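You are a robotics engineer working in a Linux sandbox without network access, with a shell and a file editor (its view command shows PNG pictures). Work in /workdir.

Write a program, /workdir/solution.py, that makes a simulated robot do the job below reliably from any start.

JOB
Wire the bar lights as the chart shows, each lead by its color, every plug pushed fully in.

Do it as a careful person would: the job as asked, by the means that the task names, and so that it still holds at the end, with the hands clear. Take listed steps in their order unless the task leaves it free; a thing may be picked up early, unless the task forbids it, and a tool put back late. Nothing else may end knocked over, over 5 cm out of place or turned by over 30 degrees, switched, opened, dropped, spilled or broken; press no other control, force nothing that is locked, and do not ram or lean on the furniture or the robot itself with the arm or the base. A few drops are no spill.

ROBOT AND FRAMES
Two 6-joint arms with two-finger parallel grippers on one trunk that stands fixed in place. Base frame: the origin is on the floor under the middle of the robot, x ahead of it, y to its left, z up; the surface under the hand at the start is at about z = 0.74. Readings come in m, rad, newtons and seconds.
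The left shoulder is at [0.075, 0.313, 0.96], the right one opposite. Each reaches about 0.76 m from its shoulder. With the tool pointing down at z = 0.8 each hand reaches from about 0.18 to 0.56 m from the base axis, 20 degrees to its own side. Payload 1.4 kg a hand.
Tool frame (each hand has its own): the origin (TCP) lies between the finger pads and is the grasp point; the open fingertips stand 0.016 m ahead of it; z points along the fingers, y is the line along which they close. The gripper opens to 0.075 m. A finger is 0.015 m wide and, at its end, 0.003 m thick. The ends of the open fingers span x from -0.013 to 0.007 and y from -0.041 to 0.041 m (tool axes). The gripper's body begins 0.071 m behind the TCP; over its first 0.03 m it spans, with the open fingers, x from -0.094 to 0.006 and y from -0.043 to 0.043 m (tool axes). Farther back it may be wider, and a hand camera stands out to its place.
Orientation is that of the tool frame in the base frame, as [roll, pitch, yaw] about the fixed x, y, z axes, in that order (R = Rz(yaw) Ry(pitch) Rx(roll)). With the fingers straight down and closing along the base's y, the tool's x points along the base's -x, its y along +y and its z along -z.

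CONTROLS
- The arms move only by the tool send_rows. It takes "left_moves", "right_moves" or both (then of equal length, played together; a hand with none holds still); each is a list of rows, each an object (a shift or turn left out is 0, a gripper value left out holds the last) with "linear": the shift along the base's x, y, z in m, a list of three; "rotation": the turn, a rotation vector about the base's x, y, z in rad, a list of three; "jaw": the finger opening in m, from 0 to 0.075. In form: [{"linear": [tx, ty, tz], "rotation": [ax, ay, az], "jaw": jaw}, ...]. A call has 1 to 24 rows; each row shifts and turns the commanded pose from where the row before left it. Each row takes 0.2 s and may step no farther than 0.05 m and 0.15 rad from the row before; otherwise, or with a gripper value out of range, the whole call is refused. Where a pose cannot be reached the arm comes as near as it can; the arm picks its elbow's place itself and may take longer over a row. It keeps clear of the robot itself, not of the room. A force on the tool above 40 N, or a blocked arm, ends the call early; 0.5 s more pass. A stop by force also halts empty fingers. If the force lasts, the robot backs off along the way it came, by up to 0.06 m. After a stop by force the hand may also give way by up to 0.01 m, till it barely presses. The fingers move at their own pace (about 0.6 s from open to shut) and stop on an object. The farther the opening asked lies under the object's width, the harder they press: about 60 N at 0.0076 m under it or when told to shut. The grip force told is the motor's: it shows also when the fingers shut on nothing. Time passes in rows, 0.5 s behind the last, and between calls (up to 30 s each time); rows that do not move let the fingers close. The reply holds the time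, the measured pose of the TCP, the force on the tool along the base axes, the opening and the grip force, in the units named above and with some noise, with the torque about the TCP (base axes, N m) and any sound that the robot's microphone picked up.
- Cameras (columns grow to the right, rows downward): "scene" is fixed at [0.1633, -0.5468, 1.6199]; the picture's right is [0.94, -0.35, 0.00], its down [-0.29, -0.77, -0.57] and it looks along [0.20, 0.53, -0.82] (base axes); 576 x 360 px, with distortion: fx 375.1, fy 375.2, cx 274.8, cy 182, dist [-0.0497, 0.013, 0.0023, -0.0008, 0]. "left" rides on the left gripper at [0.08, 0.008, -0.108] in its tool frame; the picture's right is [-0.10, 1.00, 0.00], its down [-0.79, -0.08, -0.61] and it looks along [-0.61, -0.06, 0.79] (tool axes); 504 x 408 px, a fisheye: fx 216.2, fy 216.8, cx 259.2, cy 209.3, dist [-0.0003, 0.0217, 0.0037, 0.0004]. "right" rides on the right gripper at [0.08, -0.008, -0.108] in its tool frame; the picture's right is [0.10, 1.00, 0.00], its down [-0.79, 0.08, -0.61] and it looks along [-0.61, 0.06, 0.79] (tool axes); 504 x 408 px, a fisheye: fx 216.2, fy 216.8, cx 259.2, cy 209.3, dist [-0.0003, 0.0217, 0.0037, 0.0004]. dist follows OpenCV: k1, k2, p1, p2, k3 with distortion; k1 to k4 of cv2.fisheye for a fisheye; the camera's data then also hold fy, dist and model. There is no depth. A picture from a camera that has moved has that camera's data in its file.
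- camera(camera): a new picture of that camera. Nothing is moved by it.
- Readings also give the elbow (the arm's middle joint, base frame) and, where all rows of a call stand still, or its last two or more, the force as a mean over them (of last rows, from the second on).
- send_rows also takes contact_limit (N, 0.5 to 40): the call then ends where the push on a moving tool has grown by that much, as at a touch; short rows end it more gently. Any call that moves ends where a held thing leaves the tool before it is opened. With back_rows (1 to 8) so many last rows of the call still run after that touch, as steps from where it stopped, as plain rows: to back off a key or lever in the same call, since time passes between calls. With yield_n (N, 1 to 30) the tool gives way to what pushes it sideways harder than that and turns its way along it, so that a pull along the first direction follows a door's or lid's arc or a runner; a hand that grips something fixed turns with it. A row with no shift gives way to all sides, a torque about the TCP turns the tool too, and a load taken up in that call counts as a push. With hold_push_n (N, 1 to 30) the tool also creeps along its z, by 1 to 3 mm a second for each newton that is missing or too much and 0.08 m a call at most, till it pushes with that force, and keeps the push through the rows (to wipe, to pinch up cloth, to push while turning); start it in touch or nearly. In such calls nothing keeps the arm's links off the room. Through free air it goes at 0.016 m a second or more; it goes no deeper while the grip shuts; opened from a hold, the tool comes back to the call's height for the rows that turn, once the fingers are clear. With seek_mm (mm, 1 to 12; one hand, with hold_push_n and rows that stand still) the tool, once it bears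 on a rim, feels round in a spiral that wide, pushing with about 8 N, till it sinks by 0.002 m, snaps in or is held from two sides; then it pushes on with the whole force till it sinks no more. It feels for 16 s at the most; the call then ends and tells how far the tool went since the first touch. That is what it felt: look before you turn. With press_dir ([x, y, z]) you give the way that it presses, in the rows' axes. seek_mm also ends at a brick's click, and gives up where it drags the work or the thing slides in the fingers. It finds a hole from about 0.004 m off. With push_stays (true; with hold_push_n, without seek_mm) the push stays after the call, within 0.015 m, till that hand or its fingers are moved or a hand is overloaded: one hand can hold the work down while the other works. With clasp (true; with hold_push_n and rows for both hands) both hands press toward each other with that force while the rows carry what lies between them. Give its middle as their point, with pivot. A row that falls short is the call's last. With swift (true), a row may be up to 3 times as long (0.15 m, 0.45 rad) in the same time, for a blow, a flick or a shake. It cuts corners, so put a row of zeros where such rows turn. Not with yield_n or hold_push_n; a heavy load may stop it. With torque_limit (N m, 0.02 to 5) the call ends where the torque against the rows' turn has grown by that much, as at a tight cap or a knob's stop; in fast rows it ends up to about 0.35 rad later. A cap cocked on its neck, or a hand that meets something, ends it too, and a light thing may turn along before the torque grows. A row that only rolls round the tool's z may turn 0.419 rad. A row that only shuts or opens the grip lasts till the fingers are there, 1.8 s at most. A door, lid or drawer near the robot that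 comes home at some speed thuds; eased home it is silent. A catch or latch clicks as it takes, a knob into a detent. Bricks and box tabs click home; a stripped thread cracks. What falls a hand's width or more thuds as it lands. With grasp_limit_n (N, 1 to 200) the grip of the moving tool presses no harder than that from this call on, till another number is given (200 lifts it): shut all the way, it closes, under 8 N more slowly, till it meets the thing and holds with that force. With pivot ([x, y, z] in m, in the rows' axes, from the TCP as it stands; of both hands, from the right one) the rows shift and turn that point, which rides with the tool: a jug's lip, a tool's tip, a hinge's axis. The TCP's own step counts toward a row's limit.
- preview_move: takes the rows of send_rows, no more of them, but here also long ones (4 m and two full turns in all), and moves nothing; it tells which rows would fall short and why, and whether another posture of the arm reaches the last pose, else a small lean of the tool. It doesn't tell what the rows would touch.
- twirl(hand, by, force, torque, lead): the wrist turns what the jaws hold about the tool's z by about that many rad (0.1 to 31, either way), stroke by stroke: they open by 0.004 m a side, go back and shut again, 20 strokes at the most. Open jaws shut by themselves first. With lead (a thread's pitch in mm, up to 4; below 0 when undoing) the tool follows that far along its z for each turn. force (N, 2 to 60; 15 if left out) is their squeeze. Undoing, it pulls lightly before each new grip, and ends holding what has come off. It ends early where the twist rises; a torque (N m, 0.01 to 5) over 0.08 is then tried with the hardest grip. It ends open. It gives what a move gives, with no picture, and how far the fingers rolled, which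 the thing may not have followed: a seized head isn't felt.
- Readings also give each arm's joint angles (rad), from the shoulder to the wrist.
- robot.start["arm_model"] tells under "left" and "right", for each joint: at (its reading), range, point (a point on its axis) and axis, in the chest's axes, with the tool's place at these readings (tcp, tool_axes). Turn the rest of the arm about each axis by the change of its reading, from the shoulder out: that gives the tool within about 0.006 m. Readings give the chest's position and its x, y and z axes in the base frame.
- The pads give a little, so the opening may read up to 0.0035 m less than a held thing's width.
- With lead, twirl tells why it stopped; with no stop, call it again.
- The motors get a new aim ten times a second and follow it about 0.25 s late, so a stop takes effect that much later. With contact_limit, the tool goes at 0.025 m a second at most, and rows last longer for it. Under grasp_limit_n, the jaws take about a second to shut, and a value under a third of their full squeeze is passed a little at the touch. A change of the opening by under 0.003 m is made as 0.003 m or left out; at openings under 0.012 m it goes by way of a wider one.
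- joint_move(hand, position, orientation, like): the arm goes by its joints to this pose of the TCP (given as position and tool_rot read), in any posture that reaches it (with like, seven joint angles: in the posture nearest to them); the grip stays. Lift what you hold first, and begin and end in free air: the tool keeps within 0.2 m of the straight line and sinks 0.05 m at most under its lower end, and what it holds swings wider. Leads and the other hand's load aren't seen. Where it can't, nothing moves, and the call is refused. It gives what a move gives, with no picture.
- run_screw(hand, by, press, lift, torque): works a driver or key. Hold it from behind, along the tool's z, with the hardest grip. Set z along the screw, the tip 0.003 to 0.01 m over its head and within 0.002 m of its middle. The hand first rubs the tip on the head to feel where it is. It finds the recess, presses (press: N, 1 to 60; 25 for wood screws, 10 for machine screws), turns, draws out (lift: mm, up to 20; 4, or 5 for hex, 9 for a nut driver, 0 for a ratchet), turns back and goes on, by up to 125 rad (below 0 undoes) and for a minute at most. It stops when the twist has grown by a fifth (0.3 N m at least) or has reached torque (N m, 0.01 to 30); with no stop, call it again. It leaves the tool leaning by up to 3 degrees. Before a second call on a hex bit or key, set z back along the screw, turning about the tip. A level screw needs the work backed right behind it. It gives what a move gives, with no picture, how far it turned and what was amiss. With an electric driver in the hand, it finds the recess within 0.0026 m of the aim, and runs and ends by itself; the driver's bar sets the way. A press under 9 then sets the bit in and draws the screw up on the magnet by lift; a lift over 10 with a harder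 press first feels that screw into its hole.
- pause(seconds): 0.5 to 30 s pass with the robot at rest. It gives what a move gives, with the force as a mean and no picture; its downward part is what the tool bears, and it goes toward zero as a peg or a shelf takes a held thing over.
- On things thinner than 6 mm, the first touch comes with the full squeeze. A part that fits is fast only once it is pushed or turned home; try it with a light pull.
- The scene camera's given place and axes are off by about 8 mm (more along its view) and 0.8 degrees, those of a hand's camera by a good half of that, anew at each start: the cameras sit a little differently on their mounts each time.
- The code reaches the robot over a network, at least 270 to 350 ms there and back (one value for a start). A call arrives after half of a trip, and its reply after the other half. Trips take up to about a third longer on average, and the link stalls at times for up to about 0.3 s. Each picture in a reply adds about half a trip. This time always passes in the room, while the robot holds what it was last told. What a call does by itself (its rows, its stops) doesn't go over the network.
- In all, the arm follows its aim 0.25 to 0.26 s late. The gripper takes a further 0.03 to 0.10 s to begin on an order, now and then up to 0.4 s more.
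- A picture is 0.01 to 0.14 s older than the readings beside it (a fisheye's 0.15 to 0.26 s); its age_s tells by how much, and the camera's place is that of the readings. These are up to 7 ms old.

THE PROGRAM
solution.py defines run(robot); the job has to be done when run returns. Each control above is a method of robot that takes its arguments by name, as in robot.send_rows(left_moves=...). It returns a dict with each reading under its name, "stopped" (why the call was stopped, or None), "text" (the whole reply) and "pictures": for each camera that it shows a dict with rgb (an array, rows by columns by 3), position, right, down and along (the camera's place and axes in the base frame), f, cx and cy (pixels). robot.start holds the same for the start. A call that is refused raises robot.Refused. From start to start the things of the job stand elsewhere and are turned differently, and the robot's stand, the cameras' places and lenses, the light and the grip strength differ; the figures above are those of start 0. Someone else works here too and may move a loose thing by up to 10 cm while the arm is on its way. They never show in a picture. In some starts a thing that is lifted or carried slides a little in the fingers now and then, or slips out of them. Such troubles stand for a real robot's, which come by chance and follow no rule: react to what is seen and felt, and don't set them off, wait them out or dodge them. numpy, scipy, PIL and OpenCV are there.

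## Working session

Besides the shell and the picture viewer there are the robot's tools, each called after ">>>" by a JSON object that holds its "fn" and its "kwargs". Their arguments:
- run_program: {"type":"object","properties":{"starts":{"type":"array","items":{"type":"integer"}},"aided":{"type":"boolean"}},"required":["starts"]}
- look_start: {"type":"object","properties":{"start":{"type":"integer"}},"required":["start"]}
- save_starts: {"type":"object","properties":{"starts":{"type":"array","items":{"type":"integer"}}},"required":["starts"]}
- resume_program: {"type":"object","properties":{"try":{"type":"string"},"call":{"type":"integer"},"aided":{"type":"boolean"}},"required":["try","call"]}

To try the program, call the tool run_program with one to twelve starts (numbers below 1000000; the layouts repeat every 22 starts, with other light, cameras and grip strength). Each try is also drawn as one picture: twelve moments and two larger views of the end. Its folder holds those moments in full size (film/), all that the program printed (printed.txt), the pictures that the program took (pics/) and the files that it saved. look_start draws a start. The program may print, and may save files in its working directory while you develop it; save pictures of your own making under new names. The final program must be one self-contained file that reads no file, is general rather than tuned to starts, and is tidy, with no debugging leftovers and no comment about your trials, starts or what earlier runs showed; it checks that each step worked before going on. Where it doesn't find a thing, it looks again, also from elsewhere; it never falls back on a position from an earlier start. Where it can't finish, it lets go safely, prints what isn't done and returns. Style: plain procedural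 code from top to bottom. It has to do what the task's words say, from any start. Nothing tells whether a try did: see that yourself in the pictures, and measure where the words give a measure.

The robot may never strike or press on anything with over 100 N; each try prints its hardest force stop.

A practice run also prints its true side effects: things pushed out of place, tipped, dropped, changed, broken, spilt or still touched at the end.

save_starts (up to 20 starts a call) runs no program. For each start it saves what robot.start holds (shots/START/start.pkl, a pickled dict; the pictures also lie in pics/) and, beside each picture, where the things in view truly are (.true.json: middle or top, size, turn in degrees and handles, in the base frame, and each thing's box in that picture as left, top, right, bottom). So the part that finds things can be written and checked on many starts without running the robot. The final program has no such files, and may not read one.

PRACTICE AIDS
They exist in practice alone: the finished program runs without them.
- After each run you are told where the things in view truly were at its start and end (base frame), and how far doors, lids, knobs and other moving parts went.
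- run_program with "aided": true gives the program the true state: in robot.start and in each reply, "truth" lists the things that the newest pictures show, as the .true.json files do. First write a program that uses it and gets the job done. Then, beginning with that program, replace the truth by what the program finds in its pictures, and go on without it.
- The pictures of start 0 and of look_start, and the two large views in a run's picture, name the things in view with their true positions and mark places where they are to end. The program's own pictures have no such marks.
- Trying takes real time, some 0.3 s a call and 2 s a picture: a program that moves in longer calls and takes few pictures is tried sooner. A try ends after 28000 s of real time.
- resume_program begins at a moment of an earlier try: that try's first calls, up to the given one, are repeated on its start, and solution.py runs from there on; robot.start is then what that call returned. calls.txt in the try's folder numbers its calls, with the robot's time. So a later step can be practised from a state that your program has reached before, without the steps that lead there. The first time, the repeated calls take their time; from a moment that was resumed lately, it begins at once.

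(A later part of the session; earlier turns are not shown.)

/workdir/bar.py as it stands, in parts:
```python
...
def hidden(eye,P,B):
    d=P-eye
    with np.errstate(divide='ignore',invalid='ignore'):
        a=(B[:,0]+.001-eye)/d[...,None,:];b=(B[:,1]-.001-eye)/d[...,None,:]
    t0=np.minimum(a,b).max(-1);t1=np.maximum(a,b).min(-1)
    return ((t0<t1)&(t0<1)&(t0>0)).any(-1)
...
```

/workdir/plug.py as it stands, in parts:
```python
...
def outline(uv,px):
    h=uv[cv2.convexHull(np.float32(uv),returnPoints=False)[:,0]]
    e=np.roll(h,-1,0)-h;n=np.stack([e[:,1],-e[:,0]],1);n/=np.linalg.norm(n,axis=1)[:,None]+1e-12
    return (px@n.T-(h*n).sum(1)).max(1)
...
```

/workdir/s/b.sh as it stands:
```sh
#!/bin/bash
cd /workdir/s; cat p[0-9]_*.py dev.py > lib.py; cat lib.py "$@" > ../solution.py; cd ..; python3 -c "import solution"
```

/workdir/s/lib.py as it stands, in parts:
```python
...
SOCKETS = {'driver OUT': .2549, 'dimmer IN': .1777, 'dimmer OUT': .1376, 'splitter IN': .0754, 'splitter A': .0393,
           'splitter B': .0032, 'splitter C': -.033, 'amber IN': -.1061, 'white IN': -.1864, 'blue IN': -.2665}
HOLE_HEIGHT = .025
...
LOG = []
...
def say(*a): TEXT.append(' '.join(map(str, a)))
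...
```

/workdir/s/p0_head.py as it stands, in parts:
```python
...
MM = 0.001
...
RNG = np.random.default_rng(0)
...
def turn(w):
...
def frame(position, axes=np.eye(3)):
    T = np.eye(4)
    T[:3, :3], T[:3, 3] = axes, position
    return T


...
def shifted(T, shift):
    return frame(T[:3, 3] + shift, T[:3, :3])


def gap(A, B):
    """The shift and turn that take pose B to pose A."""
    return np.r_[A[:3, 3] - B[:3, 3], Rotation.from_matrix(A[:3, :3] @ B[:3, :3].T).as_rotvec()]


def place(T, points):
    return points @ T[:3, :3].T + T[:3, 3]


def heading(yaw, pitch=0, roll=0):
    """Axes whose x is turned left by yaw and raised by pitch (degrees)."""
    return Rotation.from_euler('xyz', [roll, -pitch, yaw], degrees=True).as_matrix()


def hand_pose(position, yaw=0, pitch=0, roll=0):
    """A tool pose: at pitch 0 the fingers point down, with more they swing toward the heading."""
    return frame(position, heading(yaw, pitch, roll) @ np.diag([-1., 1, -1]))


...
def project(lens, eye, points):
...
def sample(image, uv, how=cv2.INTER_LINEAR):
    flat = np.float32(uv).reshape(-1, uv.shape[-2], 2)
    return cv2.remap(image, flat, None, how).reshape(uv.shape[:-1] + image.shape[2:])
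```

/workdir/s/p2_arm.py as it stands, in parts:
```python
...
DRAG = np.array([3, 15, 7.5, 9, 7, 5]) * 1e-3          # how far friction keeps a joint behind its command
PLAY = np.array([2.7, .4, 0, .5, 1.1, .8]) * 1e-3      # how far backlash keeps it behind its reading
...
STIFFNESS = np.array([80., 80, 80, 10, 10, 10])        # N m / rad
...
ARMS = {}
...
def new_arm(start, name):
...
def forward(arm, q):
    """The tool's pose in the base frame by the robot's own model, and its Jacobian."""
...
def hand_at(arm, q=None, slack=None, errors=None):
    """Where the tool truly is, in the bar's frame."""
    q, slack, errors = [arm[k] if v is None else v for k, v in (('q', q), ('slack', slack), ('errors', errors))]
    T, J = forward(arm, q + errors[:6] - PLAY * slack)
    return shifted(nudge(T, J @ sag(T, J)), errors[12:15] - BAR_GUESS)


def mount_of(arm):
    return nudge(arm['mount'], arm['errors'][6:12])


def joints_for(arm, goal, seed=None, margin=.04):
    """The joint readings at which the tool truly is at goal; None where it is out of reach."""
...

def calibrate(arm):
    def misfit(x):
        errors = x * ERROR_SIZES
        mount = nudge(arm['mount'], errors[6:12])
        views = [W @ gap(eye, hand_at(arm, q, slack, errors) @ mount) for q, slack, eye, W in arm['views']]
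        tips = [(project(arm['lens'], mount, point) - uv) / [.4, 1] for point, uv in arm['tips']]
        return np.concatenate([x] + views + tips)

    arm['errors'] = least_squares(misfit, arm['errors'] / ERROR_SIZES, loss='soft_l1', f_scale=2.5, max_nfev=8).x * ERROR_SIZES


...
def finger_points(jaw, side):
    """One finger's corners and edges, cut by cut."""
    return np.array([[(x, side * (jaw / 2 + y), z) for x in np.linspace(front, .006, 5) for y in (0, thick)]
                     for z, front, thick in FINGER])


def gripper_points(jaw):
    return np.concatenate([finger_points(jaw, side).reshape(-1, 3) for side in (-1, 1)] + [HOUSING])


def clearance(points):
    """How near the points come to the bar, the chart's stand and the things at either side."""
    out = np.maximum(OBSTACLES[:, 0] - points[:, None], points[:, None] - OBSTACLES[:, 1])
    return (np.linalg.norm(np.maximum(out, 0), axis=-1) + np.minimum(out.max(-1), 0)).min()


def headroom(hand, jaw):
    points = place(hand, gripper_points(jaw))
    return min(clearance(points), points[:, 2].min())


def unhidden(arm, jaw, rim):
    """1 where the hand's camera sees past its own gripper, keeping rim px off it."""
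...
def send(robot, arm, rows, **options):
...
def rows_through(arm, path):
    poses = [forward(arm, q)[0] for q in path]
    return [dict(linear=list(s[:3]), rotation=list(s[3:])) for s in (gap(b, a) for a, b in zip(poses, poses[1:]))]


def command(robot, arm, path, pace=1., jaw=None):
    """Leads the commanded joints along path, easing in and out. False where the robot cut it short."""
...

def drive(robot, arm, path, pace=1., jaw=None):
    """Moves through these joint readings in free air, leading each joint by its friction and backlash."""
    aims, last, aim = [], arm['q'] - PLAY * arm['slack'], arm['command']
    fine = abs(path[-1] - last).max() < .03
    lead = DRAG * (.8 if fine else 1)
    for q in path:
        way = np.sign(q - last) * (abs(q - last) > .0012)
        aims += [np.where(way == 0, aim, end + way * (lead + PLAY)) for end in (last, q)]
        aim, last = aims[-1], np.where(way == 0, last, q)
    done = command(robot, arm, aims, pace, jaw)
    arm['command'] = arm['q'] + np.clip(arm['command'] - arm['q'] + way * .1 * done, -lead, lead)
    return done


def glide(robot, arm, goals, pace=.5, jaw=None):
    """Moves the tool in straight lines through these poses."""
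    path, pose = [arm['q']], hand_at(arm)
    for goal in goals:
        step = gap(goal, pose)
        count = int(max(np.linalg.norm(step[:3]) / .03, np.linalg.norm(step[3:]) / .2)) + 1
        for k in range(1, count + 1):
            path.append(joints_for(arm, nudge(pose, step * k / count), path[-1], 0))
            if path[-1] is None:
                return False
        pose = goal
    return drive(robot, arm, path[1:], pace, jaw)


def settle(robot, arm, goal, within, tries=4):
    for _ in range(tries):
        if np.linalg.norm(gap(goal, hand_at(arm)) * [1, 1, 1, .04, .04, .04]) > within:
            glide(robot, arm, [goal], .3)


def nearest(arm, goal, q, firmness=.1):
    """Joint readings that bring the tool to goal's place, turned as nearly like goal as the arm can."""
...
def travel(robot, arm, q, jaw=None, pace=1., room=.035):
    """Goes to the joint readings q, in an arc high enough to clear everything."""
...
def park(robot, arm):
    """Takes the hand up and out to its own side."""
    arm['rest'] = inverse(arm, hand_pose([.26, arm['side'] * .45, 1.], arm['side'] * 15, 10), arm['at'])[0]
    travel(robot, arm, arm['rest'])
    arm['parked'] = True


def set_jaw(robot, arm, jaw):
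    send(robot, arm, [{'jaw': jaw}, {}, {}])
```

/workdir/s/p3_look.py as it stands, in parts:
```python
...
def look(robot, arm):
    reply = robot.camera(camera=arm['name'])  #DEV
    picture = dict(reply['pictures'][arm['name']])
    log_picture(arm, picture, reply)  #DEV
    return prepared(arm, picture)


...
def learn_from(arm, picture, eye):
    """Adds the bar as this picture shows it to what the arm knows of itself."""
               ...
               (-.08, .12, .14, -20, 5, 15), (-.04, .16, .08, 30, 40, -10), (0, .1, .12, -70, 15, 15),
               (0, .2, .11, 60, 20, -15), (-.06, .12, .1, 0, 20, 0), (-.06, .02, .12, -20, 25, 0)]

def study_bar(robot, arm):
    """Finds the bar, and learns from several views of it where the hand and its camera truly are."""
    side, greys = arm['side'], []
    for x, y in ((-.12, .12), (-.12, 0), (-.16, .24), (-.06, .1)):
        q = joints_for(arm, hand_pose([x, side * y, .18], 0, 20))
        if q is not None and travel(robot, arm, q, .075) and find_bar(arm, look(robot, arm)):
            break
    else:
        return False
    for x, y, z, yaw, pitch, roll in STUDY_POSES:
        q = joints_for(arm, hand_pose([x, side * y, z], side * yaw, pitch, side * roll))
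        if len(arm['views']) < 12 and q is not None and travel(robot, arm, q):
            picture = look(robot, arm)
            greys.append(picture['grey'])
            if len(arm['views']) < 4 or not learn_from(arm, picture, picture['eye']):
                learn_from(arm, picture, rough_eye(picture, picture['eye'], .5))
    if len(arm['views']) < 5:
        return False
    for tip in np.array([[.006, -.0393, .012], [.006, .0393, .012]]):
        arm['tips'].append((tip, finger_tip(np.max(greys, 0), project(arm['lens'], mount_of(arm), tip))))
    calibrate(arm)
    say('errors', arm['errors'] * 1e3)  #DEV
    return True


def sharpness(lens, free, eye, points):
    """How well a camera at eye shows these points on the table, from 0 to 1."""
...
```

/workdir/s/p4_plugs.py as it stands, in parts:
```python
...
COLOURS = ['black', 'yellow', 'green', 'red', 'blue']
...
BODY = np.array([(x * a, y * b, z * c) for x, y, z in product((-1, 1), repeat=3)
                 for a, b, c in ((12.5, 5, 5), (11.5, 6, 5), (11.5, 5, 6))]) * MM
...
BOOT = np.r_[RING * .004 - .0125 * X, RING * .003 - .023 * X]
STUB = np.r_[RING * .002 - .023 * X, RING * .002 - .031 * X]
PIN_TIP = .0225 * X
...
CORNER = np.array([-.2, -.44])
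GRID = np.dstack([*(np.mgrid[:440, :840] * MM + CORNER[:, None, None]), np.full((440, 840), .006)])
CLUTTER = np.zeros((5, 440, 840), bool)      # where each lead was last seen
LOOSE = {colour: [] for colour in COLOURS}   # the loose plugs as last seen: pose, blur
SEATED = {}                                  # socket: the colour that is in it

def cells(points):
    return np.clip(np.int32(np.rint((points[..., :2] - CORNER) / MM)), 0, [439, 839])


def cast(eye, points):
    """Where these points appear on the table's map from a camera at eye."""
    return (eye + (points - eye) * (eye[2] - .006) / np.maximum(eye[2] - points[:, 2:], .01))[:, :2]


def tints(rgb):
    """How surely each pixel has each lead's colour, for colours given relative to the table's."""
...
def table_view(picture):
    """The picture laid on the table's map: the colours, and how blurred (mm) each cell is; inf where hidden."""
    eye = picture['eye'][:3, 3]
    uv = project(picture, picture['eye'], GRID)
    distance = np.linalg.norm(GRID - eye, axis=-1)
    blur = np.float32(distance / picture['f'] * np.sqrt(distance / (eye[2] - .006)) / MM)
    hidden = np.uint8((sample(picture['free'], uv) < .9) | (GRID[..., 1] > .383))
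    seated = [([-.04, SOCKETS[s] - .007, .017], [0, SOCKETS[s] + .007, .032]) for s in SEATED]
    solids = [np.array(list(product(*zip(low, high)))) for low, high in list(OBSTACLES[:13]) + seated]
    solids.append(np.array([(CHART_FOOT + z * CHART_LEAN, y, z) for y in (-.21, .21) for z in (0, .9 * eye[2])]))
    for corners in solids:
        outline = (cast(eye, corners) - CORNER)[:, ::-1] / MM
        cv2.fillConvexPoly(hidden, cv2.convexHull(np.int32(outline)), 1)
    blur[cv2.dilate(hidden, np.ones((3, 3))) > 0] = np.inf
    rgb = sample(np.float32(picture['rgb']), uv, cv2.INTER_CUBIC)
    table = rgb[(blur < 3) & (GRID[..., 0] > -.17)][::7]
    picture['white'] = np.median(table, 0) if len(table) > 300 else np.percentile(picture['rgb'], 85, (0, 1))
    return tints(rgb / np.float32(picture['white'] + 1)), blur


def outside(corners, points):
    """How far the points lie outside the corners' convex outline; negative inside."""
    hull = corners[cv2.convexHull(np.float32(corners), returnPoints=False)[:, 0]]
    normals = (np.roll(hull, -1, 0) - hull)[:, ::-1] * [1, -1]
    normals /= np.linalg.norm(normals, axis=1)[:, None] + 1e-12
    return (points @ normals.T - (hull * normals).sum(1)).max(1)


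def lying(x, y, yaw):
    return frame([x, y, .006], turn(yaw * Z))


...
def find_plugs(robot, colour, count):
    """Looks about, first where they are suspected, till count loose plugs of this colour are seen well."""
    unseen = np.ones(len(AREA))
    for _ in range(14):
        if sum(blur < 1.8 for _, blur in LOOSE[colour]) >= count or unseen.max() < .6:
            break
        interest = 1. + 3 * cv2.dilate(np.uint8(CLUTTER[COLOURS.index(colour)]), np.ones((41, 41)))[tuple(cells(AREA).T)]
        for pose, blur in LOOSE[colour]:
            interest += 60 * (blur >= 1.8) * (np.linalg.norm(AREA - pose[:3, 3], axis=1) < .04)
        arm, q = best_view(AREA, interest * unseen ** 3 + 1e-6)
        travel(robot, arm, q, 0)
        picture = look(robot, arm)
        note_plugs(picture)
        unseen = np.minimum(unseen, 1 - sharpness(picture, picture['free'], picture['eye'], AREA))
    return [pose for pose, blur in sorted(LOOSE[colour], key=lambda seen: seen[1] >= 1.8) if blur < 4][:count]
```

View /workdir/v/a.png

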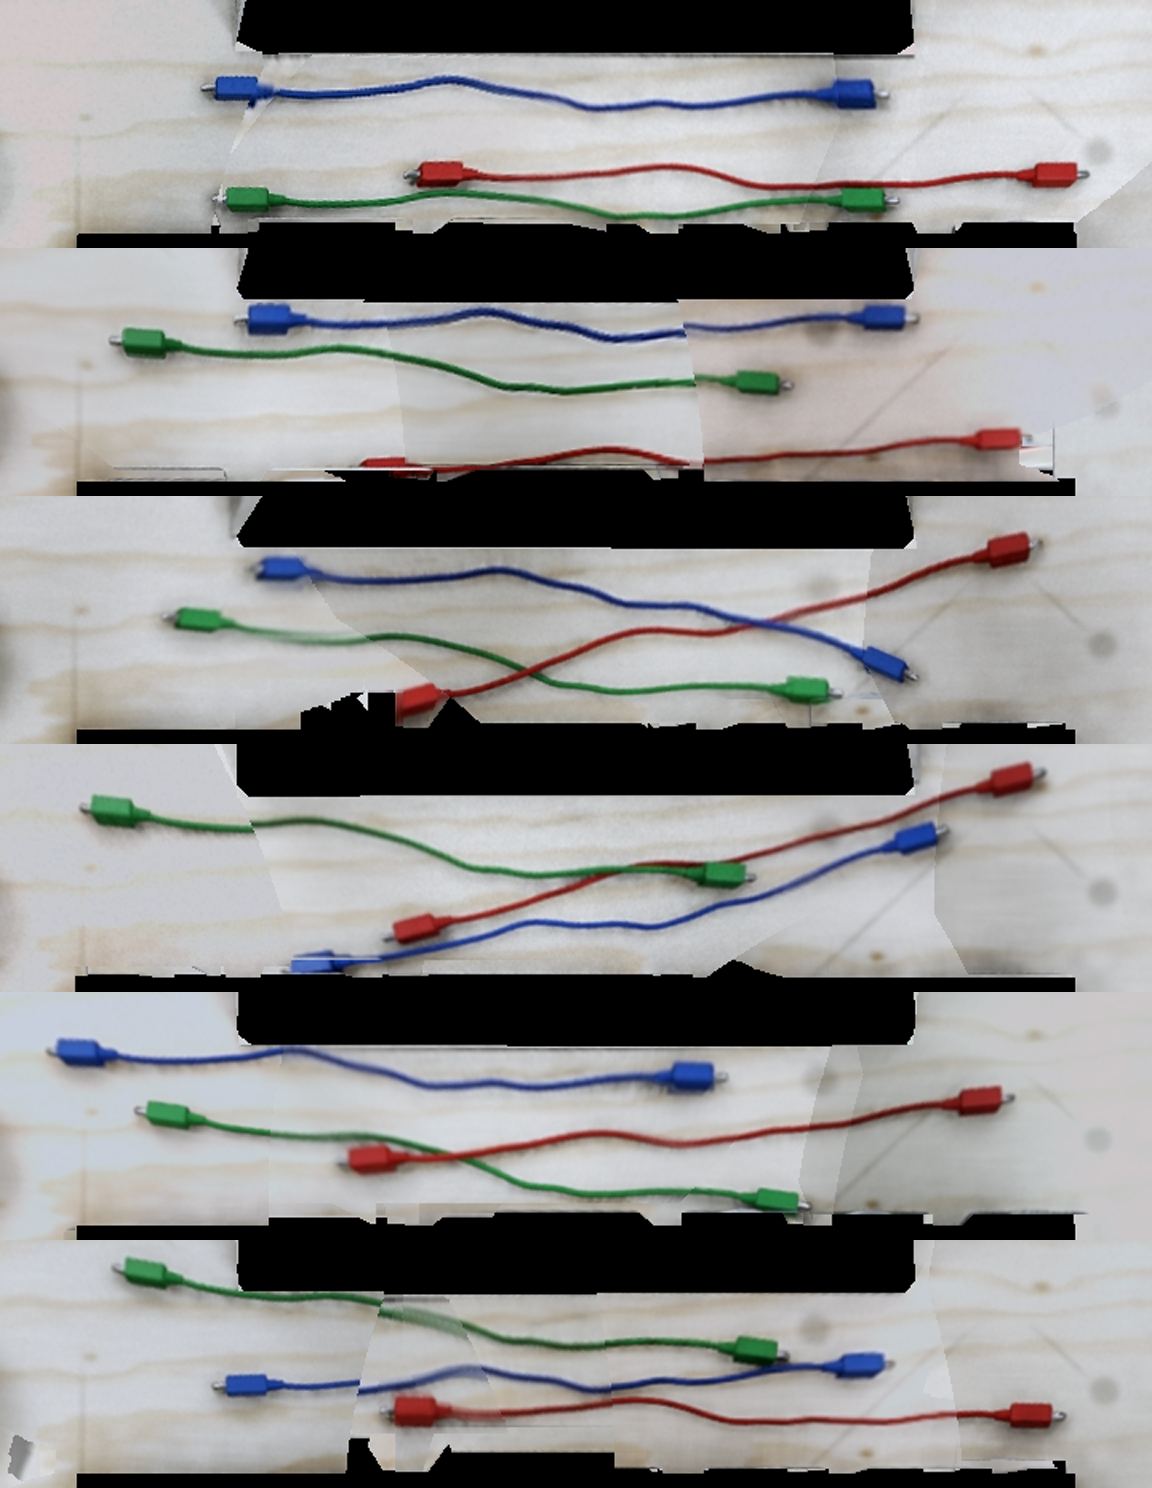

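```bash
cd /workdir/s; python3 - <<'E'
s=open('p2_arm.py').read()
old=s[s.index("def drive(robot"):s.index("def glide(robot")]
new='''def drive(robot, arm, path, pace=1., jaw=None):
    """Moves through these joint readings in free air, leading each joint by its friction and backlash."""
    aims, last, aim = [], arm['q'] - PLAY * arm['slack'], arm['command']
    fine = abs(path[-1] - last).max() < .04
    for q in path:
        way = np.sign(q - last) * (abs(q - last) > .0012)
        lead = DRAG * np.where(fine & (way * (aim - last) < 0), .6, 1)
        aims += [np.where(way == 0, aim, end + way * (lead + PLAY)) for end in (last, q)]
        aim, last = aims[-1], np.where(way == 0, last, q)
    done = command(robot, arm, aims, pace, jaw)
    arm['command'] = arm['q'] + np.clip(arm['command'] - arm['q'] + way * .1 * done, -DRAG, DRAG)
    return done


'''
s=s.replace(old,new).replace("hand_pose([.26, arm['side'] * .45, 1.], arm['side'] * 15, 10)","hand_pose([.22, arm['side'] * .52, 1.02], arm['side'] * 30, 10)")
open('p2_arm.py','w').write(s)

s=open('p3_look.py').read()
s=s.replace('''        calibrate(arm)
    return bool(fit)''','''        calibrate(arm)
        picture['eye'] = fit[0]
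    return bool(fit)''')
s=s.replace("(0, .2, .11, 60, 20, -15), (-.06, .12, .1, 0, 20, 0)","(0, .2, .11, 60, 20, -15), (-.04, -.16, .09, -45, 35, 0), (.02, -.04, .11, -30, 35, 0),\n               (-.06, .12, .1, 0, 20, 0)").replace("len(arm['views']) < 12","len(arm['views']) < 13")
open('p3_look.py','w').write(s)

s=open('p4_plugs.py').read()
s=s.replace("    return tints(rgb / np.float32(picture['white'] + 1)), blur","    picture.update(tints=dict(zip(COLOURS, tints(rgb / np.float32(picture['white'] + 1)))), blur=blur)")
s=s.replace('''"""The picture laid on the table's map: the colours, and how blurred (mm) each cell is; inf where hidden."""''','''"""Lays the picture on the table's map: its tints, and each cell's blur (mm; inf where it is hidden)."""''')
old=s[s.index("def lying("):s.index("AREA = ")]
new='''def lying(x, y, yaw, rise=0, tilt=0):
    return frame([x, y, .006 + rise], turn(yaw * Z) @ turn(-tilt * Y))


def patch(picture, colour, spot, half):
    """The camera's place, and the cells in view about this spot with their tint."""
    i, j = cells(spot)
    window = np.s_[max(0, i - half):i + half + 1, max(0, j - half):j + half + 1]
    shown = np.isfinite(picture['blur'][window])
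    return picture['eye'][:3, 3], GRID[window][shown][:, :2], picture['tints'][colour][window][shown]


def beyond(x, eye, points):
    """How far (mm) cells lie outside a plug's outline. x: the outline's growth, then the arguments of lying."""
    plug = lying(*x[1:])
    return np.min([outside(cast(eye, place(plug, part)), points) for part in (BODY, BOOT, STUB)], 0) / MM - x[0]


def tint_misfit(x, patches, soft):
    parts = [.5 - .5 * np.tanh(beyond(x, eye, points) / soft) - tint for eye, points, tint in patches]
    return np.concatenate(parts + [np.multiply(x, [2, 0, 0, 0, 60, 8][:len(x)])])


def fit_outline(x, patches, band, soft):
    """The plug near x that explains the tints best, the misfit, and how many cells it rests on."""
    near = [abs(beyond(x, eye, points)) < band for eye, points, _ in patches]
    patches = [(eye, points[k], tint[k]) for (eye, points, tint), k in zip(patches, near)]
    fit = least_squares(tint_misfit, x, args=(patches, soft), x_scale=[1, MM, MM, .08, MM, .08][:len(x)],
                        loss='soft_l1', f_scale=.3, max_nfev=8)
    return fit.x, np.sqrt(np.mean(fit.fun ** 2)) + .1 * max(0, abs(fit.x[0]) - 1), min(k.sum() for k in near)


def fit_lying(picture, colour, spot):
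    patches = [patch(picture, colour, spot, 36)]
    x = min(([0, *spot, yaw] for yaw in np.arange(16) * np.pi / 8), key=lambda x: (tint_misfit(x, patches, 2) ** 2).sum())
    x = min((fit_outline(np.add(x, [0, 0, 0, flip]), patches, 7, 2)[0] for flip in (0, np.pi)),
            key=lambda x: (tint_misfit(x, patches, 1.5) ** 2).sum())
    x, misfit, count = fit_outline(x, patches, 3, 1)
    return lying(*x[1:]), misfit, min(1, count / 600)


def fit_raised(pictures, colour, plug):
    """A plug that the first picture shows from above, fitted to all the pictures with its height left free."""
    eye, spot = pictures[0]['eye'][:3, 3], plug[:3, 3]
    patches = [patch(picture, colour, spot[:2], 60) for picture in pictures]
    guesses = [[0, *(spot + (eye - spot) * rise / (eye[2] - .006))[:2], yaw_of(plug), rise, 0] for rise in np.arange(-.004, .033, .004)]
    x = min(guesses, key=lambda x: (tint_misfit(x, patches, 2) ** 2).sum())
    x, misfit, count = fit_outline(fit_outline(x, patches, 6, 2)[0], patches, 3, 1)
    say('raised', np.array(x) * [1, 1e3, 1e3, 57, 1e3, 57], round(misfit, 2), count)  #DEV
    return lying(*x[1:5]) if misfit < .42 and count > 150 else None


def note_plugs(picture):
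    """Brings the map and the list of loose plugs up to date from a picture."""
    table_view(picture)
    blur = picture['blur']
    for colour, tint in picture['tints'].items():
        CLUTTER[colour][blur < 2] = tint[blur < 2] > .45
        if list(SEATED.values()).count(colour) == 2:
            continue
        thick = cv2.morphologyEx(np.uint8((tint > .5) & (blur < 2.1)), cv2.MORPH_OPEN, cv2.getStructuringElement(cv2.MORPH_ELLIPSE, (8, 8)))
        _, _, sizes, middles = cv2.connectedComponentsWithStats(thick)
        found = []
        for size, middle in zip(sizes[1:], middles[1:]):
            if 120 < size[4] < 1200 and max(size[2:4]) < 70:
                spot = middle[::-1] * MM + CORNER
                pose, misfit, share = fit_lying(picture, colour, spot)
                picture.setdefault('fits', []).append((colour, pose, misfit, share, blur[tuple(cells(spot))], size[4]))  #DEV
                if misfit < .45 and share > .3:
                    found.append((pose, min(2, blur[tuple(cells(spot))]) / min(1, share + .15) ** 2 + 2 * (misfit > .3)))
        for pose, old_doubt in LOOSE[colour]:
            same = [k for k, (new, _) in enumerate(found) if np.linalg.norm(new[:3, 3] - pose[:3, 3]) < .02]
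            if same and found[same[0]][1] > max(1.3, old_doubt):
                found[same[0]] = pose, old_doubt
            elif not same and blur[tuple(cells(place(pose, BODY)).T)].max() > 1.6:
                found.append((pose, old_doubt))
        LOOSE[colour] = found


def other_leads(colour):
    return np.any([taken for other, taken in CLUTTER.items() if other != colour], 0)


def buried(colour):
    """How many cells of other leads lie in the gaps of this one, as they do where they cross over it."""
    bridged = cv2.morphologyEx(np.uint8(CLUTTER[colour]), cv2.MORPH_CLOSE, np.ones((7, 31)))
    return ((bridged > CLUTTER[colour]) & other_leads(colour)).sum()


'''
s=s.replace(old,new)
s=s.replace("CLUTTER = np.zeros((5, 440, 840), bool)      # where each lead was last seen","CLUTTER = {colour: np.zeros((440, 840), bool) for colour in COLOURS}    # where each lead was last seen")
s=s.replace("LOOSE = {colour: [] for colour in COLOURS}   # the loose plugs as last seen: pose, blur","LOOSE = {colour: [] for colour in COLOURS}                              # its loose plugs: pose, doubt (mm)")
s=s.replace("SEATED = {}                                  # socket","SEATED = {}                                                             # socket")
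s=s.replace("CLUTTER[COLOURS.index(colour)]","CLUTTER[colour]")
s=s.replace("    return [pose for pose, blur in sorted(LOOSE[colour], key=lambda seen: seen[1] >= 1.8) if blur < 4][:count]","    return [pose for pose, doubt in sorted(LOOSE[colour], key=lambda seen: seen[1]) if doubt < 5][:count]")
s=s.replace("sum(blur < 1.8 for _, blur in LOOSE[colour])","sum(doubt < 1.8 for _, doubt in LOOSE[colour])").replace("        for pose, blur in LOOSE[colour]:\n            interest += 60 * (blur >= 1.8)","        for pose, doubt in LOOSE[colour]:\n            interest += 60 * (doubt >= 1.8)")
open('p4_plugs.py','w').write(s)

s=open('p0_head.py').read()
s=s.replace('''def hand_pose(''','''def yaw_of(T):
    return np.arctan2(T[1, 0], T[0, 0])


def hand_pose(''')
open('p0_head.py','w').write(s)
E
cat > p5_grip.py <<'E'
# ---------------------------------------------------------------- taking plugs up and laying them down

FINGERTIP = np.array([.0005, 0, .016])
OPENING = .022
# Grips on a lying plug: from the pin's side (1) or the cord's (0), pitch, roll about the plug.
GRIPS = list(product([0], (30, 24, 38, 12, 0), range(-30, 31, 5))) + list(product([1], (0, 12, 24), range(-30, 31, 5)))


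def fit_to_insert(grip):
    return grip[0] == 0 and grip[1] > 20 and abs(grip[2]) <= 15


def grip_on(plug, grip, above=0):
    """The tool's pose for this grip: the fingertips on the surface that the plug lies on, or that much above it."""
    back, pitch, roll = grip
    axes = plug[:3, :3] @ turn(np.radians(roll) * X)
    hand = frame(place(plug, (.002 if back else -.004) * X), axes) @ hand_pose([0, 0, 0], 180 * back, pitch) @ frame(-FINGERTIP)
    tips = np.concatenate([finger_points(OPENING, side)[0] for side in (-1, 1)])
    height = place(hand, tips)[:, 2].min() - (plug[2, 3] - .006)
    return shifted(hand, (above - height) * axes[:, 2] / axes[2, 2])


def held_by(grip):
    """Where a plug taken with this grip lies in the tool's frame."""
    return np.linalg.inv(grip_on(lying(0, 0, 0), (*grip[:2], 0))) @ lying(0, 0, 0)


def before_socket(socket, held, distance):
    """The tool's pose at which the held plug's pin points at the socket from this distance."""
    return frame([-distance, SOCKETS[socket], HOLE_HEIGHT] - PIN_TIP) @ np.linalg.inv(held)


def reaches(arm, poses, margin=.06):
    q = None
    for pose in poses:
        q = joints_for(arm, pose, q, margin)
        if q is None or q[2] < .45:
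            return False
    return True


def can_insert(arm, socket, grip):
    poses = [before_socket(socket, held_by(grip), distance) for distance in (.04, -.025)]
    return fit_to_insert(grip) and reaches(arm, poses, .12)


def room_for(plug, grip):
    return clearance(place(grip_on(plug, grip), gripper_points(OPENING)))


def crowded(plug, colour):
    """Whether another lead lies where the fingertips have to go."""
    spots = place(plug, np.array(list(product(np.arange(-11, 8), (-14, -12, -10, -8, 8, 10, 12, 14), [0]))) * MM)
    return other_leads(colour)[tuple(cells(spots).T)].sum() > 4


def best_grip(plug, colour, socket, worst=9.):
    """The cheapest way to take a plug that is to go to the socket, as cost, arm and grip; None where there is none."""
    options, tight = [], crowded(plug, colour)
    for arm in ARMS.values():
        serves = {pitch: can_insert(arm, socket, (0, pitch, 0)) for pitch in (0, 12, 24, 30, 38)}
        for grip in GRIPS:
            cost = abs(grip[2]) / 12 + abs(grip[1] - 30 * (1 - grip[0])) / 50 + 2 * (not (fit_to_insert(grip) and serves[grip[1]]))
            options.append((cost + 2 * tight + (arm['side'] > 0) * (plug[0, 3] > .03), arm, grip))
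    best = None
    for cost, arm, grip in sorted(options, key=lambda option: option[0]):
        if cost >= worst:
            break
        room = room_for(plug, grip)
        cost += max(0, .005 - room) / .002
        if cost < worst and room > 0 and reaches(arm, [grip_on(plug, grip), grip_on(plug, grip, .045)]):
            best, worst = (cost, arm, grip), cost
    return best


def holding(arm):
    return .007 < arm['jaw'] < .0135


def look_down_on(robot, arm, colour, plug, yaw):
    """A picture from straight above the plug, and the plug as it shows; None where it is no longer there."""
    options, free, mount = [], unhidden(arm, OPENING, 8), mount_of(arm)
    for swing, pitch, height, back in product((0, -30, 30, -60, 60), (0, 12, 24), (.17, .2), (0, .03, .06)):
        hand = hand_pose([0, 0, 0], yaw + swing, pitch)
        hand[:3, 3] = plug[:3, 3] + heading(yaw + swing) @ [-back, 0, height] - (hand @ mount)[:3, 3]
        shown = sharpness(arm['lens'], free, hand @ mount, place(plug, 2 * BODY * [1, 1, 0])).mean()
        options.append((abs(swing) / 100 + back * 10 + height * 5 - 4 * shown, hand))
    for _, hand in sorted(options, key=lambda option: option[0]):
        if headroom(hand, OPENING) > .025 and reaches(arm, [hand]):
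            travel(robot, arm, joints_for(arm, hand), OPENING)
            break
    picture = look(robot, arm)
    LOOSE[colour] = [(pose, max(doubt, 3) if pose is plug else doubt) for pose, doubt in LOOSE[colour]]
    note_plugs(picture)
    near = [pose for pose, _ in LOOSE[colour] if np.linalg.norm(gap(pose, plug) * [1, 1, 1, 0, 0, .05]) < .03]
    return picture, near[0] if near else None


def forget(colour, plug):
    LOOSE[colour] = [(pose, doubt) for pose, doubt in LOOSE[colour] if np.linalg.norm(pose[:2, 3] - plug[:2, 3]) > .02]


def take(robot, arm, colour, plug, grip):
    """Looks at the plug from two sides, grips it and lifts it. False where it has moved or the grip fails."""
    overhead, plug = look_down_on(robot, arm, colour, plug, np.degrees(yaw_of(plug)) + 180 * grip[0])
    if plug is None or not reaches(arm, [grip_on(plug, grip), grip_on(plug, grip, .045)], .02):
        return False
    travel(robot, arm, joints_for(arm, grip_on(plug, grip, .045), margin=0), OPENING)
    picture = look(robot, arm)
    table_view(picture)
    raised = fit_raised([overhead, picture], colour, plug)
    if raised is not None and room_for(raised, grip) < -.002:
        return False
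    forget(colour, plug)
    if raised is None:
        return False
    above = .004 if crowded(raised, colour) else -.003
    glide(robot, arm, [grip_on(raised, grip, .018)])
    settle(robot, arm, grip_on(raised, grip, .018), .002, 3)
    glide(robot, arm, [grip_on(raised, grip, above)], .3)
    say('down', raised[:3, :3].T @ gap(hand_at(arm), grip_on(raised, grip))[:3] * 1e3, above, arm['force'])  #DEV
    set_jaw(robot, arm, 0)
    say('shut', raised[:3, :3].T @ gap(hand_at(arm), grip_on(raised, grip))[:3] * 1e3, arm['jaw'])  #DEV
    if not holding(arm):
        set_jaw(robot, arm, OPENING)
    glide(robot, arm, [grip_on(raised, grip, .045)], .4)
    if not holding(arm):
        LOOSE[colour].append((plug, 6.))
    return holding(arm)


def resting_place(arm, grip, colour, socket, other, wish):
    """A clear spot near wish where this hand can lay its plug down and from which the plug can be put in."""
    free = cv2.distanceTransform(np.uint8(~other_leads(colour)), cv2.DIST_L2, 3) * MM
    options = []
    for x, y, yaw in RNG.uniform([-.14, wish[1] - .15, -2.3], [-.045, wish[1] + .15, 2.3], (2000, 3)):
        plug = lying(x, y, yaw)
        along = place(plug, np.outer([.015, 0, -.015, -.05, -.11], X))
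        away = plug[:2, 3] - other[:2]
        if along[3, 0] > -.175 and along[4, 0] < -.035 and -.38 < y < .33 and np.linalg.norm(away) < .35:
            bend = abs(np.angle(np.exp(1j * yaw) / complex(*away)))
            options.append((np.linalg.norm(plug[:2, 3] - wish[:2]) / .1 + bend + abs(yaw) / 2
                            + max(0, .028 - free[tuple(cells(along[:3]).T)].min()) / .003, plug))
    usable = []
    for _, plug in sorted(options, key=lambda option: option[0]):
        if len(usable) < 60 and reaches(arm, [grip_on(plug, grip), grip_on(plug, grip, .05)]) and room_for(plug, grip) > .005:
            usable.append(plug)
            if all(best_grip(plug @ frame([0, 0, 0], heading(off)), colour, socket, .6) for off in (-15, 15)):
                return plug
    return min(usable, key=lambda plug: abs(yaw_of(plug)), default=None)


def lay_down(robot, arm, colour, grip, plug):
    """Lowers the held plug to the table at this pose and leaves it there."""
    say('rest', plug[:2, 3] * 1e3, np.degrees(yaw_of(plug)).round())  #DEV
    travel(robot, arm, joints_for(arm, grip_on(plug, grip, .05), margin=0), pace=.6)
    glide(robot, arm, [grip_on(plug, grip, .001)], .4)
    set_jaw(robot, arm, OPENING)
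    glide(robot, arm, [grip_on(plug, grip, .05)], .4)
    LOOSE[colour].append((plug, 6.))


def carry_over(robot, arm, grip, colour, other):
    """Hoists a whole lead by the held plug and sets its other end down before the bar. Gives that end's place."""
    hand, path = hand_at(arm), [arm['q']]
    way = np.r_[(other - hand[:3, 3])[:2], 0]
    for angle in np.radians([15, 30, 45, 60, 75]):
        spot = hand[:3, 3] + way * .7 * (1 - np.cos(angle)) + .49 * np.sin(angle) * Z
        path.append(nearest(arm, frame(np.minimum(spot, [.13, 1, 1]), hand[:3, :3]), path[-1], .01))
    axes = grip_on(lying(0, 0, np.radians(100 if grip[0] else 50)), grip)[:3, :3]
    seed = np.array([arm['side'] * .6, .7, 1.4, .5, 1.57, 0])
    for y in np.arange(-.35, 0, .03):
        landing, down = np.array([-.095, y, 0]), [seed]
        for height, ahead in ((.47, 0), (.4, 0), (.33, 0), (.27, .04), (.2, .11)):
            for _ in range(2):
                droop = .045 * (hand_at(arm, down[-1]) @ held_by(grip))[:3, 0] * [1, 1, 0]
                spot = landing + droop + [0, ahead, height]
                q = nearest(arm, frame(spot, axes), down[-1], .01)
                down[-1] = q
            down.append(q)
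            if np.linalg.norm(hand_at(arm, q)[:3, 3] - spot) > .02:
                break
        else:
            break
    say('over', hand_at(arm, path[-1])[:3, 3] * 1e3, landing * 1e3, (hand_at(arm, down[0]) @ held_by(grip))[:3, 0])  #DEV
    LOOSE[colour] = [(lying(*landing[:2], -np.pi / 2), 9.)]
    CLUTTER[colour][:] = False
    for stretch, pace in ((path[1:], .6), (down[:1], .5), (down[1:-1], .4)):
        if holding(arm):
            drive(robot, arm, stretch, pace)
    return landing


def rake(robot, colour, plug):
    """Drags a plug that the fingers cannot get around toward open table, by pressing on its top."""
    way = np.array([.115 if plug[0, 3] > .03 else -.09, np.clip(plug[1, 3], -.33, .3), plug[2, 3]]) - plug[:3, 3]
    way /= np.linalg.norm(way) + 1e-9
    options = []
    for arm, yaw, pitch, off in product(ARMS.values(), range(-60, 61, 15), range(0, 36, 4), (0, .003, .006)):
        hand = hand_pose(plug[:3, 3] + off * way + .008 * Z, yaw, pitch) @ frame(-FINGERTIP)
        room = min(.006, clearance(place(hand, gripper_points(0))))
        options.append((off / .003 - room / .002 + abs(yaw) / 90 + abs(pitch - 16) / 40 - arm['side'] * plug[1, 3], room, arm, hand))
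    for _, room, arm, hand in sorted(options, key=lambda option: option[0]):
        if room > 0 and reaches(arm, [hand, shifted(hand, .05 * Z)]):
            say('rake', arm['name'], hand[:3, 2], room)  #DEV
            travel(robot, arm, joints_for(arm, shifted(hand, .05 * Z)), 0)
            glide(robot, arm, [shifted(hand, .008 * Z)])
            settle(robot, arm, shifted(hand, .008 * Z), .0015, 3)
            path = [arm['q']]
            for stroke, height in ((0, -.009), (.012, -.009), (.024, -.009), (.036, -.009), (.036, .03)):
                path.append(nearest(arm, shifted(hand, stroke * way + height * Z), path[-1], .01))
            drive(robot, arm, path[1:5], .15)
            say('raked', gap(hand_at(arm), hand)[:3] * 1e3, arm['force'])  #DEV
            drive(robot, arm, [nearest(arm, shifted(hand_at(arm), .05 * Z), arm['q'], .01)], .4)
            forget(colour, plug)
            LOOSE[colour].append((shifted(plug, .015 * way), 6.))
            return True
    return False


E
cat > p6_insert.py <<'E'
# ---------------------------------------------------------------- plugging in

TOUCH = 5                      # N
GIVE = .0017                   # how much farther the readings go than the pin does, under that touch
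TOP_EDGES = np.array([[-.0125, 0, .0064], [.0122, 0, .006]])
# Mixtures of red, green and blue that fall off where a plug of each colour ends.
HUES = dict(black=(-.3, -.3, -.3), yellow=(.6, .4, -1), green=(-.7, 1, -.3), red=(1, -.6, -.4), blue=(-.6, -.4, 1))
# The firm pushes, as forces row by row. Each eases off again before its call ends.
PUSHES = [np.interp(range(25), rows, forces) for rows, forces in (
    ((0, 10, 16, 23), (TOUCH, 20, 21, TOUCH)), ((0, 6, 10, 12, 14, 20), (TOUCH, 19, 20, 28, 20, TOUCH)))]
AIMS = [(0, 0), (0, 0), (0, 0), (0, 2), (0, -2), (2, 0), (-2, 0)]      # mm to the left and up, try by try


def top_edges(arm, picture, colour):
    """The picture rows at which the held plug's top face begins, past its dark rear face, and ends."""
    rows = np.arange(-25, 50, .25)
    near, far = project(picture, mount_of(arm), place(held_by(GRIPS[0]), TOP_EDGES))
    strip = near + rows[:, None, None] * (far - near) / (far - near)[1] + np.outer(np.arange(-4, 5), [1, 0])
    rgb = np.median(sample(np.float32(picture['rgb']) / 255, strip, cv2.INTER_CUBIC), 1).clip(0)
    grey, hue = [gaussian_filter1d(v, 2.5) for v in (rgb.mean(1), rgb @ HUES[colour])]
    options = []
    for i, j in product(argrelmax(np.gradient(grey))[0], argrelmax(-np.gradient(hue))[0]):
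        if 8 < i < 180 and 30 < j - i < 96 and j < len(rows) - 10:
            contrast = (grey[i + 8] - grey[i - 8]) / (grey[i + 8] + .05)
            options.append((max(contrast, 0) * (hue[i + 8:j - 7].min() - hue[j + 8]), i, j))
    score, i, j = max(options, default=(0, 0, 0))
    say('edges', near[1] + rows[[i, j]], round(score, 3))  #DEV
    return near[1] + rows[[i, j]] if score > .008 else None


def held_pose(arm, grip, edges, felt):
    """The plug's pose in the tool's frame, from those rows and, if known, the pin's tip as a touch has felt it."""
    nominal, mount = held_by(grip), mount_of(arm)

    def pose(x):
        return nominal @ frame([x[0] * .002, 0, x[1] * .0015], heading(0, x[2] * 3))

    def misfit(x):
        seen = [] if edges is None else (project(arm['lens'], mount, place(pose(x), TOP_EDGES))[:, 1] - edges) / .25
        return np.r_[x, seen, [] if felt is None else (place(pose(x), PIN_TIP) - felt) @ nominal[:3, 0] / .0004]

    return pose(least_squares(misfit, np.zeros(3)).x)


def pin_from(arm, held, socket):
    """Where the pin's tip is, measured from the socket's mouth."""
    return place(hand_at(arm) @ held, PIN_TIP) - [0, SOCKETS[socket], HOLE_HEIGHT]


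def push(robot, arm, held, forces):
    """Presses the pin ahead with these forces, one a row. The soft joints are led by the torque each has to bear."""
    hand = hand_at(arm)
    lever = place(hand @ held, PIN_TIP) - hand[:3, 3]
    lead = forward(arm, arm['q'])[1].T @ np.r_[X, np.cross(lever, X)] / STIFFNESS
    path = [arm['command'] + (force - forces[0]) * lead for force in forces]
    send(robot, arm, rows_through(arm, path))
    arm['command'] = arm['q'] if arm['cut short'] else path[-1]


def nose_in(robot, arm, held, socket, aside):
    """Feeds the pin toward the socket in short steps, mending its aim at each, till something holds it back."""
    stuck = 0
    for distance in (.011, .006, .002, -.002, -.005, -.008):
        glide(robot, arm, [shifted(before_socket(socket, held, distance), aside)], .2)
        tip = pin_from(arm, held, socket)
        say('  nose', distance * 1e3, (tip - aside) * 1e3)  #DEV
        stuck += tip[0] < min(-distance - .002, .005) and distance < .003
        if stuck > (np.linalg.norm((tip - aside)[1:]) > .0018) or not holding(arm):
            break


def drive_home(robot, arm, held, socket):
    """Pushes the pin in from a touch and eases off. Tells how much deeper it got, and whether the plug is home."""
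    push(robot, arm, held, np.linspace(0, TOUCH, 7))
    first, gain, home = pin_from(arm, held, socket), 0, False
    say('touch', first * 1e3, arm['force'])  #DEV
    arm['snapped'] = False
    for forces in PUSHES:
        if home or arm['cut short'] or not holding(arm):
            break
        push(robot, arm, held, forces)
        gain = pin_from(arm, held, socket)[0] - first[0]
        home = arm['snapped'] or (gain > .0055 and holding(arm))
        say('push', pin_from(arm, held, socket) * 1e3, round(gain * 1e3, 1), home, arm['force'], gap(hand_at(arm), before_socket(socket, held, 0))[3:] * 57)  #DEV
        if gain < .0013:
            break
    if not arm['cut short']:
        push(robot, arm, held, np.linspace(TOUCH, 0, 5))
    return first[0], gain, home


def leave_socket(robot, arm):
    set_jaw(robot, arm, OPENING)
    glide(robot, arm, [shifted(hand_at(arm), [-.015, 0, .05])], .4)


def plug_in(robot, arm, colour, socket, grip):
    """Puts the held plug into the socket and lets go of it. False where it has to be taken anew."""
    held, felt, edges = held_by(grip), None, None
    travel(robot, arm, joints_for(arm, shifted(before_socket(socket, held, .03), .04 * Z), margin=0), pace=.6)
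    for y, z in AIMS:
        glide(robot, arm, [before_socket(socket, held, .02)])
        if not holding(arm):
            return False
        picture = look(robot, arm)
        LOG.append(('held', colour, socket, held))  #DEV
        learn_from(arm, picture, picture['eye'])
        before, edges = edges, top_edges(arm, picture, colour)
        if before is not None and edges is not None and abs(edges - before).max() > 1.5:
            felt = None
        held = held_pose(arm, grip, edges, felt)
        slip = gap(np.linalg.inv(held_by(grip)) @ held, np.eye(4))
        say('held', slip[[0, 2, 4]] * [1e3, 1e3, 57])  #DEV
        if not (-.008 < slip[0] < .007 and -.007 < slip[2] < .007 and abs(slip[4]) < .2):
            return False
        drift = (hand_at(arm) @ held - picture['eye'] @ np.linalg.inv(mount_of(arm)) @ held)[:3, 3]
        nose_in(robot, arm, held, socket, drift * [0, 1, 1] + np.array([0, y, z]) * MM)
        if not holding(arm):
            return False
        depth, gain, home = drive_home(robot, arm, held, socket)
        if home:
            leave_socket(robot, arm)
            SEATED[socket] = colour
            return True
        if gain < .0013:
            felt = place(held, PIN_TIP - (depth - GIVE) * X)
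        glide(robot, arm, [shifted(hand_at(arm), -.012 * X)], .3)
    return False


E
cat > p9_main.py <<'E'
# ---------------------------------------------------------------- the job

def wire(robot, colour, ends):
    """Brings a lead's plugs into its two sockets, the left plug into the left one."""
    for attempt in range(14):
        sockets = [s for s in ends if s not in SEATED]
        if not sockets:
            return True
        plugs = sorted(find_plugs(robot, colour, len(sockets)), key=lambda plug: -plug[1, 3])
        if not plugs:
            return False
        hoist = len(sockets) == 2 and (len(plugs) < 2 or max(plug[0, 3] for plug in plugs) > .03)
        options = []
        for plug, socket in zip(plugs, sockets[:1] * 2 if hoist else sockets):
            way = best_grip(plug, colour, socket) or (20, None, None)
            options.append((way[0] if hoist else abs(plug[1, 3] - SOCKETS[socket]), way[1], way[2], plug, socket))
        say('==', colour, [(o[3][:2, 3] * 1e3, np.degrees(yaw_of(o[3])).round(), round(o[0], 2), o[1] and o[1]['name'], o[2]) for o in options])  #DEV
        _, arm, grip, plug, socket = min(options, key=lambda option: option[0])
        if arm is None:
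            if not rake(robot, colour, plug):
                return False
            continue
        others = [np.array([-.03, SOCKETS[s], 0]) for s in ends if s in SEATED] + [p[:3, 3] for p in plugs if p is not plug]
        other, wish = (others + [place(plug, -.3 * X)])[0], plug[:3, 3]
        if not take(robot, arm, colour, plug, grip):
            continue
        level = (*grip[:2], 0)
        if hoist:
            other = carry_over(robot, arm, level, colour, other)
            wish = other + .35 * Y
        if holding(arm) and can_insert(arm, socket, grip) and plug_in(robot, arm, colour, socket, level):
            note_plugs(look(robot, arm))
        elif holding(arm):
            lay_down(robot, arm, colour, level, resting_place(arm, level, colour, socket, other, wish))
        for pose, doubt in LOOSE[colour][:]:
            forget(colour, pose)
            LOOSE[colour].append((pose, max(doubt, 3)))
    return all(s in SEATED for s in ends)


def job(robot):
    for name in ('left', 'right'):
        ARMS[name] = new_arm(robot.start, name)
    for arm in ARMS.values():
        study_bar(robot, arm)
    chart = dict(black=('driver OUT', 'dimmer IN'), yellow=('dimmer OUT', 'splitter IN'), green=('splitter A', 'white IN'),
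                 red=('splitter B', 'amber IN'), blue=('splitter C', 'blue IN'))
    waiting = list(COLOURS)
    while waiting:
        front = [c for c in waiting if any(plug[0, 3] < 0 for plug in find_plugs(robot, c, 2))]
        say('buried', [(c, buried(c)) for c in waiting], front)  #DEV
        colour = min(front or waiting, key=lambda c: buried(c) > 8)
        waiting.remove(colour)
        if not wire(robot, colour, chart[colour]):
            say('FAILED', colour)


E
rm -f x_held.py; ./b.sh
```

```text
(no output)
```

>>> {"fn": "run_program", "kwargs": {"starts": [0,12], "aided": true}}

```text
start 0: the program ran to its end; ended at 1102 s after 470 calls; force stops 0; side effects: none; picture: runs/027_start0/film.png
truly, at the start (base frame, m): black lead middle [0.344, 0.192, 0.743]; black plug middle [0.345, 0.384, 0.746], turned -31.0 degrees; black plug middle [0.343, 0.001, 0.746], turned -9.0 degrees; yellow lead middle [0.41, 0.105, 0.743]; yellow plug middle [0.4, 0.296, 0.746], turned -36.0 degrees; yellow plug middle [0.421, -0.087, 0.746], turned -55.0 degrees; green lead middle [0.568, 0.192, 0.744]; green plug middle [0.572, 0.383, 0.746], turned -104.0 degrees; green plug middle [0.592, 0.002, 0.746], turned -80.0 degrees; red lead middle [0.577, 0.119, 0.743]; red plug middle [0.581, 0.308, 0.746], turned -172.0 degrees; red plug middle [0.544, -0.069, 0.746], turned 7.0 degrees; blue lead middle [0.618, 0.089, 0.743]; blue plug middle [0.619, 0.28, 0.746], turned 13.0 degrees; blue plug middle [0.618, -0.103, 0.746], turned 11.0 degrees; brown mailer left front ear middle [0.327, -0.493, 0.741], turned to -0.0 degrees (shut 90.0, open 0.0)
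truly, at the end (base frame, m): black lead middle [0.35, 0.29, 0.75]; black plug middle [0.451, 0.335, 0.764], turned 5.0 degrees; black plug middle [0.452, 0.258, 0.764], turned -178.0 degrees; yellow lead middle [0.35, 0.177, 0.751]; yellow plug middle [0.452, 0.218, 0.765], turned 21.0 degrees; yellow plug middle [0.452, 0.156, 0.764], turned 167.0 degrees; green lead middle [0.365, 0.008, 0.752]; green plug middle [0.452, -0.105, 0.764], turned -10.0 degrees; green plug middle [0.451, 0.12, 0.764], turned -177.0 degrees; red lead middle [0.352, 0.031, 0.749]; red plug middle [0.452, 0.084, 0.765], turned 3.0 degrees; red plug middle [0.452, -0.025, 0.764], turned -179.0 degrees; blue lead middle [0.367, -0.068, 0.754]; blue plug middle [0.452, 0.048, 0.765], turned -27.0 degrees; blue plug middle [0.452, -0.185, 0.764], turned -178.0 degrees; brown mailer left inner wall middle [0.403, -0.429, 0.741], turned to 0.0 degrees (shut 90.0, open 0.0)
truly, parts that move: brown mailer left front ear turns from 90 (shut) to 0 (open) degrees: -0 at the start, -0 to -0 on the way, -0 at the end; brown mailer left inner wall turns from 90 (shut) to 0 (open) degrees: 0 at the start, 0 to 0 on the way, 0 at the end
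seated 10 takes 13 pushes 10

start 12: the program ran to its end; ended at 1732 s after 734 calls; force stops 1, the hardest at 40 N; side effects: none; picture: runs/027_start12/film.png
truly, at the start (base frame, m): black lead middle [0.343, -0.024, 0.743]; black plug middle [0.311, 0.165, 0.746], turned -21.0 degrees; black plug middle [0.374, -0.213, 0.746], turned 1.0 degrees; yellow lead middle [0.437, 0.023, 0.743]; yellow plug middle [0.421, 0.214, 0.746], turned -35.0 degrees; yellow plug middle [0.453, -0.168, 0.746], turned -53.0 degrees; green lead middle [0.543, -0.038, 0.743]; green plug middle [0.535, -0.23, 0.746], turned 41.0 degrees; red lead middle [0.554, -0.105, 0.744]; red plug middle [0.544, 0.086, 0.748], turned -172.0 degrees; red plug middle [0.537, -0.295, 0.746], turned -8.0 degrees; blue lead middle [0.591, -0.023, 0.743]; blue plug middle [0.572, 0.167, 0.746], turned 111.0 degrees; blue plug middle [0.607, -0.214, 0.746], turned 49.0 degrees; main breaker middle [0.35, 0.47, 0.774], turned -90.0 degrees; brown mailer left front ear middle [0.327, -0.593, 0.741], turned to -0.0 degrees (shut 90.0, open 0.0)
truly, at the end (base frame, m): black lead middle [0.382, 0.151, 0.75]; black plug middle [0.451, 0.235, 0.764], turned 3.0 degrees; black plug middle [0.451, 0.157, 0.765], turned 78.0 degrees; yellow lead middle [0.433, 0.037, 0.752]; yellow plug middle [0.452, 0.118, 0.765], turned 16.0 degrees; yellow plug middle [0.452, 0.056, 0.765], turned -90.0 degrees; green lead middle [0.368, -0.088, 0.754]; green plug middle [0.452, 0.02, 0.764], turned 91.0 degrees; green plug middle [0.452, -0.205, 0.765], turned 90.0 degrees; red lead middle [0.353, -0.062, 0.755]; red plug middle [0.448, -0.016, 0.764], turned 90.0 degrees; red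 plug middle [0.452, -0.125, 0.765], turned 90.0 degrees; blue lead middle [0.359, -0.194, 0.747]; blue plug middle [0.452, -0.285, 0.764], turned -30.0 degrees; blue plug middle [0.439, -0.064, 0.747], turned 107.0 degrees; main breaker middle [0.35, 0.47, 0.774], turned -90.0 degrees
truly, parts that move: brown mailer left front ear turns from 90 (shut) to 0 (open) degrees: -0 at the start, -0 to -0 on the way, -0 at the end; brown mailer left inner wall turns from 90 (shut) to 0 (open) degrees: 0 at the start, 0 to 0 on the way, 0 at the end; brown mailer left back ear turns from 90 (shut) to 0 (open) degrees: 0 at the start, 0 to 0 on the way, 0 at the end; brown mailer back wall turns from 90 (shut) to 0 (open) degrees: -0 at the start, -0 to -0 on the way, -0 at the end; brown mailer left outer wall turns from 90 (shut) to 0 (open) degrees: -0 at the start, -0 to -0 on the way, -0 at the end; brown mailer left wall top turns from 90 (shut) to 0 (open) degrees: -0 at the start, -0 to -0 on the way, -0 at the end
seated 10 takes 20 pushes 26
```

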